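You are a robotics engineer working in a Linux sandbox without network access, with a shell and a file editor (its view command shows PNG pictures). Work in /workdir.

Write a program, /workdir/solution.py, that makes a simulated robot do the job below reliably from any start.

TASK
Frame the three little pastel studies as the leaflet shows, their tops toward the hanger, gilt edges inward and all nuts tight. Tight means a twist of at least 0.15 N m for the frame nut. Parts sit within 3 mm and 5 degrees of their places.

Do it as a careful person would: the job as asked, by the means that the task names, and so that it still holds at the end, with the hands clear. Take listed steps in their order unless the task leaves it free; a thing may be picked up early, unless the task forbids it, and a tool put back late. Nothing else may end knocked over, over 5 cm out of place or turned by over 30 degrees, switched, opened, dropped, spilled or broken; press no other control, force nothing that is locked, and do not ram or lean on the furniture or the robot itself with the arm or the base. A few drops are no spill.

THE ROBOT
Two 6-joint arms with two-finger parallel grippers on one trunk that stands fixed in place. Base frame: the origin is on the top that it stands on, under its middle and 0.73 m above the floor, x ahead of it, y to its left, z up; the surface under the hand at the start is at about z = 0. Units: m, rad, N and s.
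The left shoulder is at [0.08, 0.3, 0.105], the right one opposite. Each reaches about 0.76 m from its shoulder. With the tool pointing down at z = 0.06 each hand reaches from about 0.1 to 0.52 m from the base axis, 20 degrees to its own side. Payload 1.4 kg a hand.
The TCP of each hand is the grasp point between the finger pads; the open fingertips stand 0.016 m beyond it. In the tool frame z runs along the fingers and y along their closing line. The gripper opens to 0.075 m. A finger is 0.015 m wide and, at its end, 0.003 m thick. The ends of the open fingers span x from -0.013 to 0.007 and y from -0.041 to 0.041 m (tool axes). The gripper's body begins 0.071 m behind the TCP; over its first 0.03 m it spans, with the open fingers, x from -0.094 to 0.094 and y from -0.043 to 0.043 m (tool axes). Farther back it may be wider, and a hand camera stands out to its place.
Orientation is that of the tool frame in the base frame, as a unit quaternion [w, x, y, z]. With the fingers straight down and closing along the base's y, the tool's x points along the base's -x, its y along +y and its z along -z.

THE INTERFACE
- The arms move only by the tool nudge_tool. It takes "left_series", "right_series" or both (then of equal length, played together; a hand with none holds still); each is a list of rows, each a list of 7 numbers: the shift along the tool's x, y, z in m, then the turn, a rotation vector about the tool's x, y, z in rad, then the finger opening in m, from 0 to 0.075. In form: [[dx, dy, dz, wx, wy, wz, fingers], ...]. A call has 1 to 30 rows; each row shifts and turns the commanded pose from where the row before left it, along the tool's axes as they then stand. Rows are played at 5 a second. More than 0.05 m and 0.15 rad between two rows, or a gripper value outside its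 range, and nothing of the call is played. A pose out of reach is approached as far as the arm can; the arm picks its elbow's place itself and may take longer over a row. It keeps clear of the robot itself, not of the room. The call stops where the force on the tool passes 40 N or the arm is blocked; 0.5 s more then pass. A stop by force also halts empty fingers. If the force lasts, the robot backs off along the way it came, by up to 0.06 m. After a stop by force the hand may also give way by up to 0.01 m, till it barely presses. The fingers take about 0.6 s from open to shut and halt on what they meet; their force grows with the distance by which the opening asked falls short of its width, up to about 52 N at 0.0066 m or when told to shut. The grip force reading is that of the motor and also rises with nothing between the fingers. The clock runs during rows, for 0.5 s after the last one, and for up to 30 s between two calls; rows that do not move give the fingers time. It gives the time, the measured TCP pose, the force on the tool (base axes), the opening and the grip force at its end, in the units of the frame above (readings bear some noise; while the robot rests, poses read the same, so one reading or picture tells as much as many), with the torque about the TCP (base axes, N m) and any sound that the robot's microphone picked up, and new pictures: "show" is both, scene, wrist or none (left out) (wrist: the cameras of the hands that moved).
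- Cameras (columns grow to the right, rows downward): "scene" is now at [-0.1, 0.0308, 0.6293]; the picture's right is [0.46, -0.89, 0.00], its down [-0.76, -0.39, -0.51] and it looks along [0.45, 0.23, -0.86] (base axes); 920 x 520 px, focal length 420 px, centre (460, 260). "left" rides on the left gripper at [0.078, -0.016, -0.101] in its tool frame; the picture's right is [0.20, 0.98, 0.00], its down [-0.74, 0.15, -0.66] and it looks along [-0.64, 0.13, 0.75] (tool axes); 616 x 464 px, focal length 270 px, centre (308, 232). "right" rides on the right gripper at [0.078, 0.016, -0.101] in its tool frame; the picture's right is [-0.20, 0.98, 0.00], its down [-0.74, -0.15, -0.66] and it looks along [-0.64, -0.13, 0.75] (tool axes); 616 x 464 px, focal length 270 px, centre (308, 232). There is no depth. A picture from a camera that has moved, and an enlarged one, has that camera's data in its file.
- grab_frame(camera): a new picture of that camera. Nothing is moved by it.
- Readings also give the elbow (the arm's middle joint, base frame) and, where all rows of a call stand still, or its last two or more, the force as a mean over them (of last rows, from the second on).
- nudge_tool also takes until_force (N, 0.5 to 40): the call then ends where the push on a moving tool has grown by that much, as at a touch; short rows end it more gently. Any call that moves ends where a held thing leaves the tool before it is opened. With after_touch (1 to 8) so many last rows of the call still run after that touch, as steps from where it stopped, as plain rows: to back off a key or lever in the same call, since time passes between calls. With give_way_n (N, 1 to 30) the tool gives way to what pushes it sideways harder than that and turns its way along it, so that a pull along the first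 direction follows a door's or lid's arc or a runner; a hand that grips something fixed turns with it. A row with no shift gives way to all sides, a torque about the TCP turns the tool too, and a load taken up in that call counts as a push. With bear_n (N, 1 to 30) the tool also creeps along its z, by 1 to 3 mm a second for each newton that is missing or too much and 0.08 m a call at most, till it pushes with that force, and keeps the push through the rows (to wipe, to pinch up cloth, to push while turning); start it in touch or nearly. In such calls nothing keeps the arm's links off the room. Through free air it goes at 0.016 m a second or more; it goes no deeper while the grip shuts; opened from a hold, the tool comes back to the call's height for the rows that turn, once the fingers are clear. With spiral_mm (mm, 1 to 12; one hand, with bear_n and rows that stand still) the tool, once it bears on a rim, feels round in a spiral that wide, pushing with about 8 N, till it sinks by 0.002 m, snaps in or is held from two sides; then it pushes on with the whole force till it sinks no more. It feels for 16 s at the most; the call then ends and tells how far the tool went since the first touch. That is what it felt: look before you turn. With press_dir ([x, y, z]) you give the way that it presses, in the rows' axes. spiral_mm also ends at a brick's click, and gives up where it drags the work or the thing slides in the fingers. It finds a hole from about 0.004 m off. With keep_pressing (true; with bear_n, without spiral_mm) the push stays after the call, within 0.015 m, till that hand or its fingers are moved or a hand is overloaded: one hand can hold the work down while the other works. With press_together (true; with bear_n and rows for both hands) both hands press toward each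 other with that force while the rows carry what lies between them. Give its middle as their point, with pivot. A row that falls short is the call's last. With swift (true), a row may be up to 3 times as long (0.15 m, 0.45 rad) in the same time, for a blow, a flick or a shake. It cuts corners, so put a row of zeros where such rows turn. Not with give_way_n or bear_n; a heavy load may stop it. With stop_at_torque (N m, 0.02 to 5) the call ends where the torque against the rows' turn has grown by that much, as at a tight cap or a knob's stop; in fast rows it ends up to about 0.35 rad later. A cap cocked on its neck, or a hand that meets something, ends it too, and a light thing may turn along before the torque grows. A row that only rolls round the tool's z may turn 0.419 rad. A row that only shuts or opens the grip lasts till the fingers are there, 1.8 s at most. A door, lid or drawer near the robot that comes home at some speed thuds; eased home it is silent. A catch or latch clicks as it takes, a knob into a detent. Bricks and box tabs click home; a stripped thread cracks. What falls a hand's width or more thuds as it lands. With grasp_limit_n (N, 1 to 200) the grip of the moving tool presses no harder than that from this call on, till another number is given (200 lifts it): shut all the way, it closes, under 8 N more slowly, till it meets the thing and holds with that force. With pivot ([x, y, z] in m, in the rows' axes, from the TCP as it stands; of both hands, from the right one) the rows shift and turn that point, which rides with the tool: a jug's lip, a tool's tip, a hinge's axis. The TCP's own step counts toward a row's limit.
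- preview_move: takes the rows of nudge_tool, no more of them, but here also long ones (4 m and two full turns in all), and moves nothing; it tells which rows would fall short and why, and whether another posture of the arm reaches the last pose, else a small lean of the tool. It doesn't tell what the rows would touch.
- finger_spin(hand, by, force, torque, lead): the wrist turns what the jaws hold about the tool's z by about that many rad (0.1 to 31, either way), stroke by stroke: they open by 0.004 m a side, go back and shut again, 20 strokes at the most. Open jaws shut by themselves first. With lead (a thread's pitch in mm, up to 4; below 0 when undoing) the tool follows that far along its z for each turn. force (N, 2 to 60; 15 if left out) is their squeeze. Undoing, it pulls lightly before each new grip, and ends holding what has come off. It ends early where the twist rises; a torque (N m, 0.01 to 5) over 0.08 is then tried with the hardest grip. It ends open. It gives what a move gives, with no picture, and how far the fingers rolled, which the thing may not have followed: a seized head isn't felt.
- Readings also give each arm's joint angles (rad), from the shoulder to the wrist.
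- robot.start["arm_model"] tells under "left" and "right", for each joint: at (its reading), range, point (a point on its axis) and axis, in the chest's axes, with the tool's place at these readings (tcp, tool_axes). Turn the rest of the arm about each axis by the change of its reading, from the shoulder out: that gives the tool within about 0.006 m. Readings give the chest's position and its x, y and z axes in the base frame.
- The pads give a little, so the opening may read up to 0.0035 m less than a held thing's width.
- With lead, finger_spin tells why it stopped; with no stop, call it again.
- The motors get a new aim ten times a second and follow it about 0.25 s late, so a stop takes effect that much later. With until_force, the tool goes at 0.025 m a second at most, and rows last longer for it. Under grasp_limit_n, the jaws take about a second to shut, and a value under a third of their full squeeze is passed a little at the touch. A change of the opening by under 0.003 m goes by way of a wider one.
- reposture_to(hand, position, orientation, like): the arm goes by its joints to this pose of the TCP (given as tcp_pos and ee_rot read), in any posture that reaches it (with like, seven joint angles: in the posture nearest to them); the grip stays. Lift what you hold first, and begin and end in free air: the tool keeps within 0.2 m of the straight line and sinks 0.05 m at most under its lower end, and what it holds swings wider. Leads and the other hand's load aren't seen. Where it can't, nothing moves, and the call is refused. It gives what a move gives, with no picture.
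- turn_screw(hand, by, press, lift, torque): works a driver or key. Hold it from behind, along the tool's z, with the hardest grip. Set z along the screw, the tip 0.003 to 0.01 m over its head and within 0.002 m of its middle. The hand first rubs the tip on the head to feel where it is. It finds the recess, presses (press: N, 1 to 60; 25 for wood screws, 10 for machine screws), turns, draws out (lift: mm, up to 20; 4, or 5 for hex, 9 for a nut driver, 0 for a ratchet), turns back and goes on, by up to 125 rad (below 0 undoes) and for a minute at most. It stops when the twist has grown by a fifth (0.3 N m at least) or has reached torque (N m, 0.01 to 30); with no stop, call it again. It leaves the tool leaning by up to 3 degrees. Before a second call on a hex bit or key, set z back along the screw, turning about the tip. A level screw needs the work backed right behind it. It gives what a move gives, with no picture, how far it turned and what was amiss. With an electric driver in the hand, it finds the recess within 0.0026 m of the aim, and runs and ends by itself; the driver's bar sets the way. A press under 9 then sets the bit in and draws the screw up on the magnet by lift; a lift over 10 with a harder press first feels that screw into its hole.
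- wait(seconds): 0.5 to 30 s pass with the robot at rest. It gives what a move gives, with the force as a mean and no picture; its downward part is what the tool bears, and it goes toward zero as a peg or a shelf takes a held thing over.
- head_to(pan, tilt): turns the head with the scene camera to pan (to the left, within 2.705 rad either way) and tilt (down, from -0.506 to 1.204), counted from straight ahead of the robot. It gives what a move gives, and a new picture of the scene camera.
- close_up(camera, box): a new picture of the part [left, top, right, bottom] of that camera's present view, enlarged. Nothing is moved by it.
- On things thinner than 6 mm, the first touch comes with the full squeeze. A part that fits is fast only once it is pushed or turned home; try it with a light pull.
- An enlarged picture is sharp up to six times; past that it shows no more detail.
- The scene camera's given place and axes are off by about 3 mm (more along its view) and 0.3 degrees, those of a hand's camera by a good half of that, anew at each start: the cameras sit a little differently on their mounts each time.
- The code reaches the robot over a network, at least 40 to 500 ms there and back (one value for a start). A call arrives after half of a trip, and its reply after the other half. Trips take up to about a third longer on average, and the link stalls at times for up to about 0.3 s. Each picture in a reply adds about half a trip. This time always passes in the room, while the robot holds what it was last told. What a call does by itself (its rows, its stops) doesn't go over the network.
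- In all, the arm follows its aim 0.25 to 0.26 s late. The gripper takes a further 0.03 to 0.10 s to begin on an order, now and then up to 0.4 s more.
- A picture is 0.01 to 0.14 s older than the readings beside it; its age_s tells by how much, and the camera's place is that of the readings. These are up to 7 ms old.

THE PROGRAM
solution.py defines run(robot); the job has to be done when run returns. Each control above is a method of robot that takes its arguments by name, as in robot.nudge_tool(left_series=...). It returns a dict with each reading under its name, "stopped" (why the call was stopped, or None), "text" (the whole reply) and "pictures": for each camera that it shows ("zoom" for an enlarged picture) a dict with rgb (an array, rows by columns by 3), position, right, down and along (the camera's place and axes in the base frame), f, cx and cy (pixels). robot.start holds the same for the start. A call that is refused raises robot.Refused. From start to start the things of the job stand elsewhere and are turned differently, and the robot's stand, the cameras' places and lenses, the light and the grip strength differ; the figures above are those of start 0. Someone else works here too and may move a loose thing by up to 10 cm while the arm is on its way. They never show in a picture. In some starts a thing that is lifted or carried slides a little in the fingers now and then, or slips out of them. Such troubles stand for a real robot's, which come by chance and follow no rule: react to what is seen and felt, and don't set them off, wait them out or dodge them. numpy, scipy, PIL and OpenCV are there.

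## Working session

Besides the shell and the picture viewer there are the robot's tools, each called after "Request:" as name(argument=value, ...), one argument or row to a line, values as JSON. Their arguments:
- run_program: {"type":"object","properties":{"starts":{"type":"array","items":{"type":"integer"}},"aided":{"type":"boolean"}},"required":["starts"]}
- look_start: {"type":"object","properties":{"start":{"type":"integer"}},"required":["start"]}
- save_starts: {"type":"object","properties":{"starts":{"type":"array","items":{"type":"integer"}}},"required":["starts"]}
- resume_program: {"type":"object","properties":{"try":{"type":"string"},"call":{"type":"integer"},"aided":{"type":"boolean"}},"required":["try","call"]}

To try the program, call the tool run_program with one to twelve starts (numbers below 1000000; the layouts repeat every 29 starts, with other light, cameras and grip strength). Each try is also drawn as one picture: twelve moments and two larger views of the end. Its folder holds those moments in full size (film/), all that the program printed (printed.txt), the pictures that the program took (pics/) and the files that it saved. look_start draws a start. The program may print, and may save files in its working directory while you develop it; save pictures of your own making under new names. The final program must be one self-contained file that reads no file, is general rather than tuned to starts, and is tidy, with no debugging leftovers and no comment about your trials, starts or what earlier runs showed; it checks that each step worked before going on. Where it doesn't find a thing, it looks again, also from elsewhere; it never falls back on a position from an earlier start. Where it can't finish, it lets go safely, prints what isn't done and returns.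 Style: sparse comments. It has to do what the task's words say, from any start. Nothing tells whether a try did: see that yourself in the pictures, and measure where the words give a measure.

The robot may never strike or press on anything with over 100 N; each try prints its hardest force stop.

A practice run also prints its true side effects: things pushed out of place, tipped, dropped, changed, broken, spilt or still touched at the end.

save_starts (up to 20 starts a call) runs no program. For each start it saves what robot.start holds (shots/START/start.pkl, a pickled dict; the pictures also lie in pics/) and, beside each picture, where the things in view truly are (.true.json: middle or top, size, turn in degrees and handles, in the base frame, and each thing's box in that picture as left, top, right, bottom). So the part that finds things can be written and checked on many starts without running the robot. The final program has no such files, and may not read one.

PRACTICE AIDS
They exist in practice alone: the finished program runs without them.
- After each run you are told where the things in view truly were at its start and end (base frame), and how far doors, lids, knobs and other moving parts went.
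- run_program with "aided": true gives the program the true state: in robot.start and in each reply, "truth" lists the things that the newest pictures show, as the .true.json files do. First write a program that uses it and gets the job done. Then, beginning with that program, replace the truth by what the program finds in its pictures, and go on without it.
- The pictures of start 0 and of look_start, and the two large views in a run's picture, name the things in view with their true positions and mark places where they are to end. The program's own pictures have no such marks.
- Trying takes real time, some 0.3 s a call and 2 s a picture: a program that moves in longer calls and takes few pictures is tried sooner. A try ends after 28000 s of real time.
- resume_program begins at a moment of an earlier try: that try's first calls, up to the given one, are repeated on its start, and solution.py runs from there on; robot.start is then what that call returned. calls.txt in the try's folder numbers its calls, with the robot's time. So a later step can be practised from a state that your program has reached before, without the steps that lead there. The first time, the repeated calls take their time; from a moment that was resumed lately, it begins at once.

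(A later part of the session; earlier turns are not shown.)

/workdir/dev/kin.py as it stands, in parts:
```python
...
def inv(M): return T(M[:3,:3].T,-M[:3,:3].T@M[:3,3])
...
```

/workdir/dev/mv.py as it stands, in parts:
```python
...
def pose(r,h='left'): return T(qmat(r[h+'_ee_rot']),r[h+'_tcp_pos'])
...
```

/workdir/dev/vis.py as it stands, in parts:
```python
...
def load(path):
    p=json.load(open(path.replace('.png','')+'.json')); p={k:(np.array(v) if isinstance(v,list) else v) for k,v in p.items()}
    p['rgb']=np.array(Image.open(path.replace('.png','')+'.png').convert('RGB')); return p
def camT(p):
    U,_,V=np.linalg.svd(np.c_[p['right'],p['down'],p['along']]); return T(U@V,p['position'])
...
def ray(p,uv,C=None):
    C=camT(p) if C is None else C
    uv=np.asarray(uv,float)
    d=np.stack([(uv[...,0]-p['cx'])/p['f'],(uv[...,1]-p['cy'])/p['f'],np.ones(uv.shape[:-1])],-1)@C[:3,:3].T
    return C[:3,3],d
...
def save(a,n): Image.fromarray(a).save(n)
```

Request:
run_program(
  starts=[6,7,9],
  aided=true,
)

```text
start 6: the program ran to its end; ended at 56 s after 33 calls; force stops 0; side effects: none; picture: runs/007_start6/film.png
truly, at the start (base frame, m): frame back middle [0.519, 0.138, 0.039], turned 178.0 degrees; little hill study middle [0.412, 0.295, 0.017], turned 178.0 degrees; little birch study middle [0.568, 0.289, 0.017], turned 178.0 degrees; little pear study middle [0.49, 0.292, 0.017], turned 178.0 degrees; long spacer middle [0.755, 0.298, 0.018], turned 178.0 degrees; short spacer middle [0.224, 0.08, 0.018], turned -92.0 degrees; long moulding middle [0.339, 0.141, 0.016], turned -92.0 degrees; short moulding middle [0.231, 0.25, 0.016], turned -92.0 degrees; long spacer middle [0.753, 0.25, 0.018], turned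 178.0 degrees; short spacer middle [0.169, 0.082, 0.018], turned -92.0 degrees; long moulding middle [0.283, 0.143, 0.016], turned -92.0 degrees; short moulding middle [0.176, 0.252, 0.016], turned -92.0 degrees; glazing sheet middle [0.765, 0.025, 0.036], turned -92.0 degrees; frame nut middle [0.766, 0.2, 0.016], turned 178.0 degrees; frame nut middle [0.706, 0.202, 0.016], turned 178.0 degrees; frame nut middle [0.345, 0.316, 0.016], turned 178.0 degrees
truly, at the end (base frame, m): frame back middle [0.52, 0.133, 0.039], turned 179.0 degrees; little hill study middle [0.412, 0.295, 0.017], turned 178.0 degrees; little birch study middle [0.568, 0.289, 0.017], turned 178.0 degrees; little pear study middle [0.49, 0.292, 0.017], turned 178.0 degrees; long spacer middle [0.755, 0.298, 0.018], turned 178.0 degrees; short spacer middle [0.224, 0.08, 0.018], turned -92.0 degrees; long moulding middle [0.339, 0.141, 0.016], turned -92.0 degrees; short moulding middle [0.231, 0.25, 0.016], turned -92.0 degrees; long spacer middle [0.753, 0.25, 0.018], turned 178.0 degrees; short spacer middle [0.169, 0.082, 0.018], turned -92.0 degrees; long moulding middle [0.283, 0.143, 0.016], turned -92.0 degrees; short moulding middle [0.176, 0.252, 0.016], turned -92.0 degrees; glazing sheet middle [0.765, 0.025, 0.036], turned -92.0 degrees; frame nut middle [0.766, 0.2, 0.016], turned 178.0 degrees; frame nut middle [0.706, 0.202, 0.016], turned 178.0 degrees; frame nut middle [0.345, 0.316, 0.016], turned 178.0 degrees
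.098 ] err [-2.8  1.7 -2. ] [0.1 0.6 0. ] F [2.9, -0.6, 2.3] w 0.075 0.0 q [ 0.208 -0.019  1.953  1.218  1.571  1.778] None []
go t 27.4 p [0.2184 0.2377 0.0682] err [-1.6 -2.3 -1.8] [0.1 0.9 0. ] F [1.5, -0.7, 1.7] w 0.075 0.0 q [ 0.117 -0.414  2.375  1.194  1.571  1.688] None []
go t 31.1 p [0.2795 0.2005 0.1002] err [-0.5  0.5  0.2] [-0.1  0.   0.6] F [-2.6, 1.2, -2.1] w 0.075 0.0 q [0.358 0.04  1.883 1.218 1.569 0.368] None []
go t 34.7 p [0.2084 0.1008 0.0706] err [-1.6  0.8  0.6] [0.3 0.2 0.6] F [1.0, -0.9, 1.5] w 0.075 0.0 q [ 1.019  0.079  1.962  1.107  1.569 -0.539] None []
go t 36.5 p [0.3188 0.1485 0.0713] err [-1.2 -1.5  1.3] [-0.2 -0.4  0.2] F [-1.8, 1.5, -0.2] w 0.075 0.0 q [ 0.648  0.213  1.805  1.117  1.573 -0.92 ] None []
go t 37.7 p [0.3188 0.1484 0.0974] err [-1.2 -1.6 -2.6] [0.3 0.3 0.2] F [-0.1, 0.9, -1.2] w 0.075 0.0 q [ 0.648  0.211  1.702  1.236  1.573 -0.922] None []
go t 39.5 p [0.4573 0.1452 0.0926] err [ 7.3 -4.8 -7.4] [-1.1 -2.5  0.2] F [-9.5, 4.0, -6.0] w 0.075 0.1 q [ 0.464  0.658  1.075  1.36   1.573 -1.101] None []
go t 41.3 p [0.448  0.2815 0.0966] err [-2.   1.5 -3.4] [0.4 0.6 0.4] F [-0.6, -0.4, -2.5] w 0.075 0.1 q [ 0.162  0.489  1.328  1.337  1.576 -1.403] None []
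go t 43.5 p [0.4197 0.2503 0.1009] err [-0.3  0.3  0.9] [ 0.1  0.2 -0.2] F [-3.5, 0.6, -0.9] w 0.075 0.0 q [ 0.204  0.504  1.288  1.353  1.571 -0.585] None []
go t 45.8 p [0.3996 0.2493 0.0986] err [-0.4 -0.7 -1.4] [ 0.   0.5 -0.2] F [10.7, -1.6, 2.8] w 0.075 0.0 q [0.131 0.457 1.367 1.325 1.569 0.127] None []
go t 47.0 p [0.3721 0.2967 0.1299] err [ 2.1 -0.3 -0.1] [ 0.1  0.1 -0.1] F [2.7, 0.0, -2.6] w 0.075 0.0 q [0.01  0.328 1.424 1.391 1.573 0.009] None []
go t 49.1 p [0.2492 0.4989 0.1212] err [-0.8 -1.1  1.2] [ 0.1 -0.1  0. ] F [-1.6, -1.8, -1.0] w 0.075 0.1 q [-0.771  0.168  1.658  1.314  1.573 -0.248] None []
go t 50.7 p [0.249  0.4989 0.1213] err [-1.  -1.1  1.3] [ 0.2  0.1 -0.1] F [-0.6, -1.1, -0.3] w 0.075 0.1 q [-0.77   0.168  1.658  1.314  1.573 -0.248] None []
go t 52.6 p [0.2492 0.4988 0.1213] err [-0.8 -1.2  1.3] [ 0.2  0.1 -0.1] F [0.1, 0.6, 0.1] w 0.052 0.1 q [-0.77   0.168  1.658  1.314  1.574 -0.248] None []
go t 54.4 p [0.2493 0.4987 0.1213] err [-0.7 -1.3  1.3] [ 0.2  0.1 -0.2] F [0.7, 0.3, 0.4] w 0.0201 0.1 q [-0.768  0.168  1.658  1.314  1.574 -0.248] None []
go t 56.3 p [0.2493 0.4986 0.1213] err [-0.7 -1.4  1.3] [ 0.2  0.1 -0.2] F [-0.5, 1.2, 1.1] w 0.0 45.7 q [-0.768  0.168  1.658  1.314  1.574 -0.248] None []
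real 90.98171019554138

start 7: the program ran to its end; ended at 61 s after 33 calls; force stops 0; side effects: none; picture: runs/007_start7/film.png
truly, at the start (base frame, m): frame back middle [0.504, 0.137, 0.039], turned 178.0 degrees; little hill study middle [0.397, 0.295, 0.017], turned 178.0 degrees; little birch study middle [0.553, 0.289, 0.017], turned 178.0 degrees; little pear study middle [0.475, 0.292, 0.017], turned 178.0 degrees; long spacer middle [0.741, 0.298, 0.018], turned 178.0 degrees; short spacer middle [0.21, 0.08, 0.018], turned -92.0 degrees; long moulding middle [0.324, 0.141, 0.016], turned -92.0 degrees; short moulding middle [0.216, 0.25, 0.016], turned -92.0 degrees; long spacer middle [0.739, 0.25, 0.018], turned 178.0 degrees; short spacer middle [0.155, 0.082, 0.018], turned -92.0 degrees; long moulding middle [0.268, 0.143, 0.016], turned -92.0 degrees; short moulding middle [0.162, 0.252, 0.016], turned -92.0 degrees; glazing sheet middle [0.75, 0.024, 0.036], turned -92.0 degrees; frame nut middle [0.752, 0.199, 0.016], turned 178.0 degrees; frame nut middle [0.692, 0.202, 0.016], turned 178.0 degrees; frame nut middle [0.331, 0.315, 0.016], turned 178.0 degrees
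truly, at the end (base frame, m): frame back middle [0.504, 0.137, 0.039], turned 178.0 degrees; little hill study middle [0.397, 0.295, 0.017], turned 178.0 degrees; little birch study middle [0.553, 0.289, 0.017], turned 178.0 degrees; little pear study middle [0.475, 0.292, 0.017], turned 178.0 degrees; long spacer middle [0.741, 0.298, 0.018], turned 178.0 degrees; short spacer middle [0.21, 0.08, 0.018], turned -92.0 degrees; long moulding middle [0.324, 0.141, 0.016], turned -92.0 degrees; short moulding middle [0.216, 0.25, 0.016], turned -92.0 degrees; long spacer middle [0.739, 0.25, 0.018], turned 178.0 degrees; short spacer middle [0.155, 0.082, 0.018], turned -92.0 degrees; long moulding middle [0.268, 0.143, 0.016], turned -92.0 degrees; short moulding middle [0.162, 0.252, 0.016], turned -92.0 degrees; glazing sheet middle [0.75, 0.024, 0.036], turned -92.0 degrees; frame nut middle [0.752, 0.199, 0.016], turned 178.0 degrees; frame nut middle [0.692, 0.202, 0.016], turned 178.0 degrees; frame nut middle [0.331, 0.315, 0.016], turned 178.0 degrees
0.2028 0.1001] err [3.5 2.8 0.1] [ 0.1 -0.4 -0.2] F [1.7, 0.5, 0.6] w 0.075 0.0 q [ 0.201 -0.012  1.936  1.211  1.573  1.768] None []
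go t 29.6 p [0.2208 0.2394 0.0707] err [ 0.8 -0.6  0.7] [ 0.2 -0.4 -0.2] F [3.0, -0.8, 1.4] w 0.075 0.0 q [ 0.106 -0.429  2.377  1.187  1.574  1.676] None []
go t 33.4 p [0.2799 0.1992 0.099 ] err [-0.1 -0.8 -1. ] [ 0.  -0.3  0.1] F [0.7, 0.1, -0.2] w 0.075 0.1 q [0.367 0.042 1.887 1.21  1.573 0.368] None []
go t 37.1 p [0.2098 0.1004 0.0716] err [-0.2  0.4  1.6] [0.1 0.2 0.3] F [0.2, -0.2, 0.3] w 0.075 0.1 q [ 1.018  0.079  1.957  1.108  1.569 -0.548] None []
go t 39.0 p [0.3187 0.1486 0.0719] err [-1.3 -1.4  1.9] [ 0.  -0.2 -0. ] F [-0.3, -0.8, -2.6] w 0.075 0.1 q [ 0.648  0.215  1.799  1.124  1.573 -0.923] None []
go t 40.4 p [0.3193 0.1492 0.0974] err [-0.7 -0.8 -2.6] [ 0.4  0.2 -0. ] F [-0.3, 0.2, -1.3] w 0.075 0.1 q [ 0.646  0.211  1.703  1.236  1.573 -0.925] None []
go t 42.4 p [0.4493 0.1485 0.1028] err [-0.7 -1.5  2.8] [ 0.1 -0.4  0.1] F [-11.8, 4.7, -3.8] w 0.075 0.1 q [ 0.468  0.67   1.016  1.449  1.576 -1.101] None []
go t 44.3 p [0.4477 0.2795 0.0987] err [-2.3 -0.5 -1.3] [0.6 0.5 0.2] F [1.9, -0.4, -0.2] w 0.075 0.0 q [ 0.168  0.485  1.325  1.342  1.58  -1.4  ] None []
go t 46.7 p [0.4199 0.2505 0.1011] err [-0.1  0.5  1.1] [ 0.1 -0.3 -0. ] F [6.9, -0.6, 2.2] w 0.075 0.1 q [ 0.204  0.497  1.295  1.344  1.574 -0.581] None []
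go t 49.0 p [0.3996 0.249  0.0983] err [-0.4 -1.  -1.7] [ 0.1  0.5 -0.3] F [2.8, -0.8, 0.8] w 0.075 0.1 q [0.134 0.459 1.367 1.326 1.571 0.127] None []
go t 50.4 p [0.3714 0.2962 0.1279] err [ 1.4 -0.8 -2.1] [ 0.1 -0.3  0.1] F [4.2, -0.6, 1.0] w 0.075 0.1 q [0.012 0.316 1.445 1.375 1.573 0.012] None []
go t 52.6 p [0.25   0.4995 0.1212] err [ 0.  -0.5  1.2] [0.1 0.  0.1] F [-0.5, -1.7, -0.5] w 0.075 0.1 q [-0.77   0.175  1.651  1.316  1.573 -0.246] None []
go t 54.3 p [0.2501 0.4995 0.1213] err [ 0.1 -0.5  1.3] [0.2 0.1 0.1] F [-1.2, -1.4, -0.5] w 0.075 0.0 q [-0.77   0.175  1.651  1.316  1.574 -0.244] None []
go t 56.3 p [0.2505 0.4993 0.1213] err [ 0.5 -0.7  1.3] [0.2 0.2 0. ] F [0.0, 0.4, -0.6] w 0.0521 0.0 q [-0.768  0.175  1.649  1.316  1.574 -0.244] None []
go t 58.4 p [0.2505 0.4993 0.1213] err [ 0.5 -0.7  1.3] [0.2 0.2 0. ] F [-0.7, -0.3, -0.3] w 0.0199 0.1 q [-0.768  0.175  1.651  1.316  1.574 -0.244] None []
go t 60.5 p [0.2505 0.4993 0.1213] err [ 0.5 -0.7  1.3] [0.2 0.2 0. ] F [0.0, 0.2, 0.1] w 0.0 45.9 q [-0.768  0.175  1.651  1.316  1.574 -0.244] None []
real 90.66935634613037

start 9: the program ran to its end; ended at 68 s after 33 calls; force stops 0; side effects: none; picture: runs/007_start9/film.png
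truly, at the start (base frame, m): frame back middle [0.508, 0.146, 0.039], turned 179.0 degrees; little hill study middle [0.397, 0.301, 0.017], turned 179.0 degrees; little birch study middle [0.553, 0.299, 0.017], turned 179.0 degrees; little pear study middle [0.475, 0.3, 0.017], turned 179.0 degrees; long spacer middle [0.74, 0.313, 0.018], turned 179.0 degrees; short spacer middle [0.215, 0.081, 0.018], turned -91.0 degrees; long moulding middle [0.328, 0.145, 0.016], turned -91.0 degrees; short moulding middle [0.217, 0.251, 0.016], turned -91.0 degrees; long spacer middle [0.739, 0.265, 0.018], turned 179.0 degrees; short spacer middle [0.16, 0.082, 0.018], turned -91.0 degrees; long moulding middle [0.272, 0.146, 0.016], turned -91.0 degrees; short moulding middle [0.162, 0.252, 0.016], turned -91.0 degrees; glazing sheet middle [0.757, 0.04, 0.036], turned -91.0 degrees; frame nut middle [0.754, 0.215, 0.016], turned 179.0 degrees; frame nut middle [0.694, 0.216, 0.016], turned 179.0 degrees; frame nut middle [0.33, 0.32, 0.016], turned 179.0 degrees
truly, at the end (base frame, m): frame back middle [0.508, 0.146, 0.039], turned 179.0 degrees; little hill study middle [0.397, 0.301, 0.017], turned 179.0 degrees; little birch study middle [0.553, 0.299, 0.017], turned 179.0 degrees; little pear study middle [0.475, 0.3, 0.017], turned 179.0 degrees; long spacer middle [0.74, 0.313, 0.018], turned 179.0 degrees; short spacer middle [0.215, 0.081, 0.018], turned -91.0 degrees; long moulding middle [0.328, 0.145, 0.016], turned -91.0 degrees; short moulding middle [0.217, 0.251, 0.016], turned -91.0 degrees; long spacer middle [0.739, 0.265, 0.018], turned 179.0 degrees; short spacer middle [0.16, 0.082, 0.018], turned -91.0 degrees; long moulding middle [0.272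, 0.146, 0.016], turned -91.0 degrees; short moulding middle [0.162, 0.252, 0.016], turned -91.0 degrees; glazing sheet middle [0.757, 0.04, 0.036], turned -91.0 degrees; frame nut middle [0.754, 0.215, 0.016], turned 179.0 degrees; frame nut middle [0.694, 0.216, 0.016], turned 179.0 degrees; frame nut middle [0.33, 0.32, 0.016], turned 179.0 degrees
] err [ 1.8  0.1 -0.7] [ 0.2 -0.2  0.1] F [1.6, -0.1, 1.2] w 0.0752 0.0 q [ 0.213 -0.014  1.943  1.211  1.574  1.785] None []
go t 33.2 p [0.2201 0.2397 0.0714] err [ 0.1 -0.3  1.4] [ 0.3 -0.3  0.4] F [1.4, -1.4, 2.3] w 0.0752 0.1 q [ 0.108 -0.431  2.374  1.196  1.576  1.684] None []
go t 37.2 p [0.279  0.2012 0.0993] err [-1.   1.2 -0.7] [-0.2 -0.5  0.3] F [-0.9, -0.2, -0.5] w 0.0752 0.0 q [0.358 0.031 1.895 1.208 1.571 0.367] None []
go t 41.2 p [0.21   0.0997 0.0722] err [ 0.  -0.3  2.2] [-0.1  0.1  0.4] F [0.6, 0.0, 0.2] w 0.0752 0.0 q [ 1.018  0.079  1.955  1.107  1.569 -0.546] None []
go t 43.4 p [0.3209 0.1495 0.0709] err [ 0.9 -0.5  0.9] [-0.1 -0.4  0.2] F [-2.1, 1.3, -1.8] w 0.0752 0.1 q [ 0.641  0.218  1.799  1.119  1.573 -0.927] None []
go t 44.9 p [0.3202 0.1504 0.0978] err [ 0.2  0.4 -2.2] [0.4 0.2 0.1] F [-0.6, -0.8, -1.7] w 0.0752 0.0 q [ 0.641  0.211  1.7    1.237  1.574 -0.927] None []
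go t 47.1 p [0.4514 0.1503 0.1019] err [1.4 0.3 1.9] [ 0.1 -0.6  0.2] F [-0.6, 0.0, 0.0] w 0.0752 0.1 q [ 0.461  0.672  1.016  1.445  1.576 -1.107] None []
go t 49.3 p [0.4505 0.2816 0.0994] err [ 0.5  1.6 -0.6] [0.6 0.5 0.2] F [3.2, -0.3, 1.1] w 0.0752 0.1 q [ 0.162  0.497  1.306  1.349  1.581 -1.403] None []
go t 51.9 p [0.4194 0.2516 0.1013] err [-0.6  1.6  1.3] [ 0.1 -0.  -0. ] F [3.4, 0.2, 2.5] w 0.0752 0.2 q [ 0.202  0.499  1.292  1.351  1.574 -0.585] None []
go t 54.5 p [0.3988 0.2492 0.0987] err [-1.2 -0.8 -1.3] [ 0.1  0.3 -0.5] F [3.1, -0.5, 1.9] w 0.0752 0.1 q [0.134 0.454 1.37  1.325 1.571 0.124] None []
go t 56.0 p [0.3723 0.2959 0.1278] err [ 2.3 -1.1 -2.2] [ 0.1 -0.1  0. ] F [3.5, -1.7, 1.3] w 0.0752 0.1 q [0.012 0.325 1.435 1.381 1.573 0.012] None []
go t 58.4 p [0.2493 0.4985 0.1193] err [-0.7 -1.5 -0.7] [0.2 0.3 0.2] F [-6.0, -5.3, -3.6] w 0.0752 0.1 q [-0.766  0.173  1.662  1.311  1.576 -0.241] None []
go t 60.2 p [0.2508 0.499  0.1194] err [ 0.8 -1.  -0.6] [0.2 0.1 0.1] F [-1.0, -1.5, -1.1] w 0.0752 0.2 q [-0.766  0.175  1.658  1.309  1.574 -0.241] None []
go t 62.6 p [0.2511 0.4988 0.1194] err [ 1.1 -1.2 -0.6] [0.2 0.1 0. ] F [-2.1, -2.1, -0.8] w 0.052 0.0 q [-0.764  0.175  1.658  1.309  1.574 -0.241] None []
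go t 64.9 p [0.251  0.4991 0.1193] err [ 1.  -0.9 -0.7] [0.3 0.2 0. ] F [-0.6, -0.5, -0.3] w 0.02 0.1 q [-0.764  0.175  1.658  1.307  1.574 -0.241] None []
go t 67.3 p [0.251  0.499  0.1194] err [ 1.  -1.  -0.6] [0.3 0.2 0. ] F [-0.3, 0.0, -0.1] w 0.0 41.8 q [-0.764  0.175  1.658  1.307  1.574 -0.241] None []
real 100.66752624511719
```

```bash
cd /workdir; ls runs; grep -h "real\|unreach\|reach" runs/*_start[679]/printed.txt | cut -c1-250; ls -la --time-style=full-iso runs/*_start[679]/{solution.py,film.png} | awk '{print $7,$9}'
```

```text
002_start1
004_start0
005_start0
006_start0
007_start6
007_start7
007_start9
unreach 0 [0.46, 0.16, 0.095]
real 90.98171019554138
unreach 0 [0.46, 0.16, 0.095]
real 90.66935634613037
unreach 0 [0.46, 0.16, 0.095]
real 100.66752624511719
00:00:00.000000000 runs/007_start6/film.png
12:16:15.626513222 runs/007_start6/solution.py
00:00:00.000000000 runs/007_start7/film.png
12:16:17.184557129 runs/007_start7/solution.py
00:00:00.000000000 runs/007_start9/film.png
12:16:20.481863893 runs/007_start9/solution.py
```

```bash
cd /workdir/dev; cat > t_a.py <<'EOF'
from vis import *
import pickle
st,log=pickle.load(open('../runs/007_start6/log.pkl','rb'))
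ims=[r['pictures']['left']['rgb'] for r in log[-5:-1]]
ims=[(255*(i/255.)**0.55).astype(np.uint8) for i in ims]
z=log[-1]['pictures']['zoom']['rgb']; z=(255*(z/255.)**0.55).astype(np.uint8)
save(np.vstack([np.hstack(ims[:2]),np.hstack([ims[2],z[20:484,150:766]])]),'/tmp/m.png')
from mv import pose
r=log[-5]; print(inv(pose(r))@camT(r['pictures']['left']))
EOF
python3 t_a.py
```

```text
[[ 0.2036 -0.7375 -0.6439  0.0784]
 [ 0.9791  0.1537  0.1335 -0.016 ]
 [ 0.0005 -0.6576  0.7534 -0.1012]
 [ 0.      0.      0.      1.    ]]
```

View /tmp/m.png

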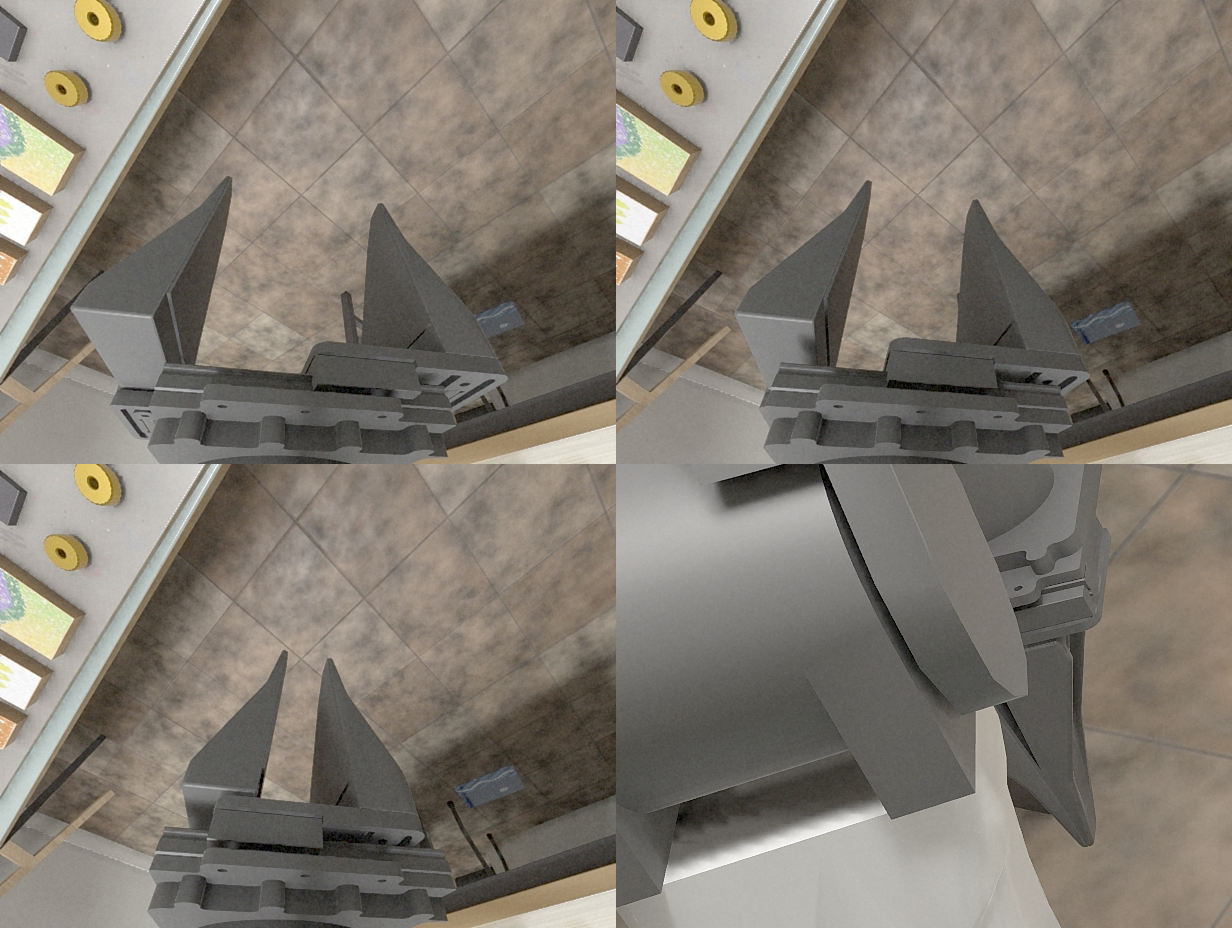

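```bash
cd /workdir/dev; cat > t_a.py <<'EOF'
from vis import *
import pickle
from mv import pose
st,log=pickle.load(open('../runs/007_start6/log.pkl','rb'))
r=log[-5]; p=r['pictures']['left']; C=inv(pose(r))@camT(p)
def tri(obs,s):
    A=[];b=[]
    for w,uv in obs:
        o,d=ray(p,uv,C); d/=np.linalg.norm(d); o=o-[0,s*w/2,0]
        P=np.eye(3)-np.outer(d,d); A.append(P); b.append(P@o)
    return (np.linalg.lstsq(np.vstack(A),np.concatenate(b),rcond=None)[0]*1000).round(1)
print('L tip',tri([(.075,(230,177)),(.052,(252,181)),(.02,(285,187))],-1))
print('R tip',tri([(.075,(380,204)),(.052,(359,200)),(.02,(330,195))],1))
print('L outer',tri([(.075,(72,307)),(.052,(121,313)),(.02,(184,321))],-1))
print('L inner corner',tri([(.075,(153,316)),(.052,(198,321))],-1))
print('L outer2',tri([(.075,(80,289)),(.052,(126,293)),(.02,(188,302))],-1))
print('R outer',tri([(.075,(470,312)),(.052,(440,306)),(.02,(404,300))],1))
print('R slider',tri([(.075,(507,378)),(.052,(472,374)),(.02,(424,368))],1),tri([(.075,(316,343)),(.052,(274,340)),(.02,(215,334))],1))
def ony(uv,y):
    o,d=ray(p,uv,C); return ((o+d*(y-o[1])/d[1])*1000).round(1)
for uv in [(380,204),(371,215),(367,235),(363,340),(385,232),(427,326)]: print(uv,ony(uv,0.0375))
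for uv in [(231,178),(226,225),(197,363),(168,292)]: print(uv,ony(uv,-0.0375))
a=np.array(Image.open('../runs/004_start0/pics/002_zoom.png'))[20:340,640:900]
b=np.array(Image.open('../runs/004_start0/pics/006_zoom.png'))[0:320,0:290]
save(cv2.resize((255*(np.hstack([a,b])/255.)**0.5).astype(np.uint8),None,fx=2,fy=2,interpolation=cv2.INTER_CUBIC),'/tmp/m.png')
EOF
python3 t_a.py
```

```text
L tip [ 4.9 -2.9 16.7]
R tip [ 4.8  0.8 16.9]
L outer [  7.8 -25.2 -62.3]
L inner corner [  7.9  -5.7 -62.3]
L outer2 [  9.4 -25.7 -57.6]
R outer [  1.4  26.3 -42.2]
R slider [  4.7  24.  -68.1] [  7.3 -36.6 -65. ]
(380, 204) [ 6.  37.5 14.9]
(371, 215) [-5.1 37.5 19.5]
(367, 235) [-14.6  37.5  13.1]
(363, 340) [-43.3  37.5 -34.8]
(385, 232) [ 2.5 37.5 -3.6]
(427, 326) [  8.3  37.5 -55.9]
(231, 178) [ 11.1 -37.5   6.2]
(226, 225) [ -9.2 -37.5  -2.9]
(197, 363) [-41.2 -37.5 -53.4]
(168, 292) [ 20.8 -37.5 -63. ]
```

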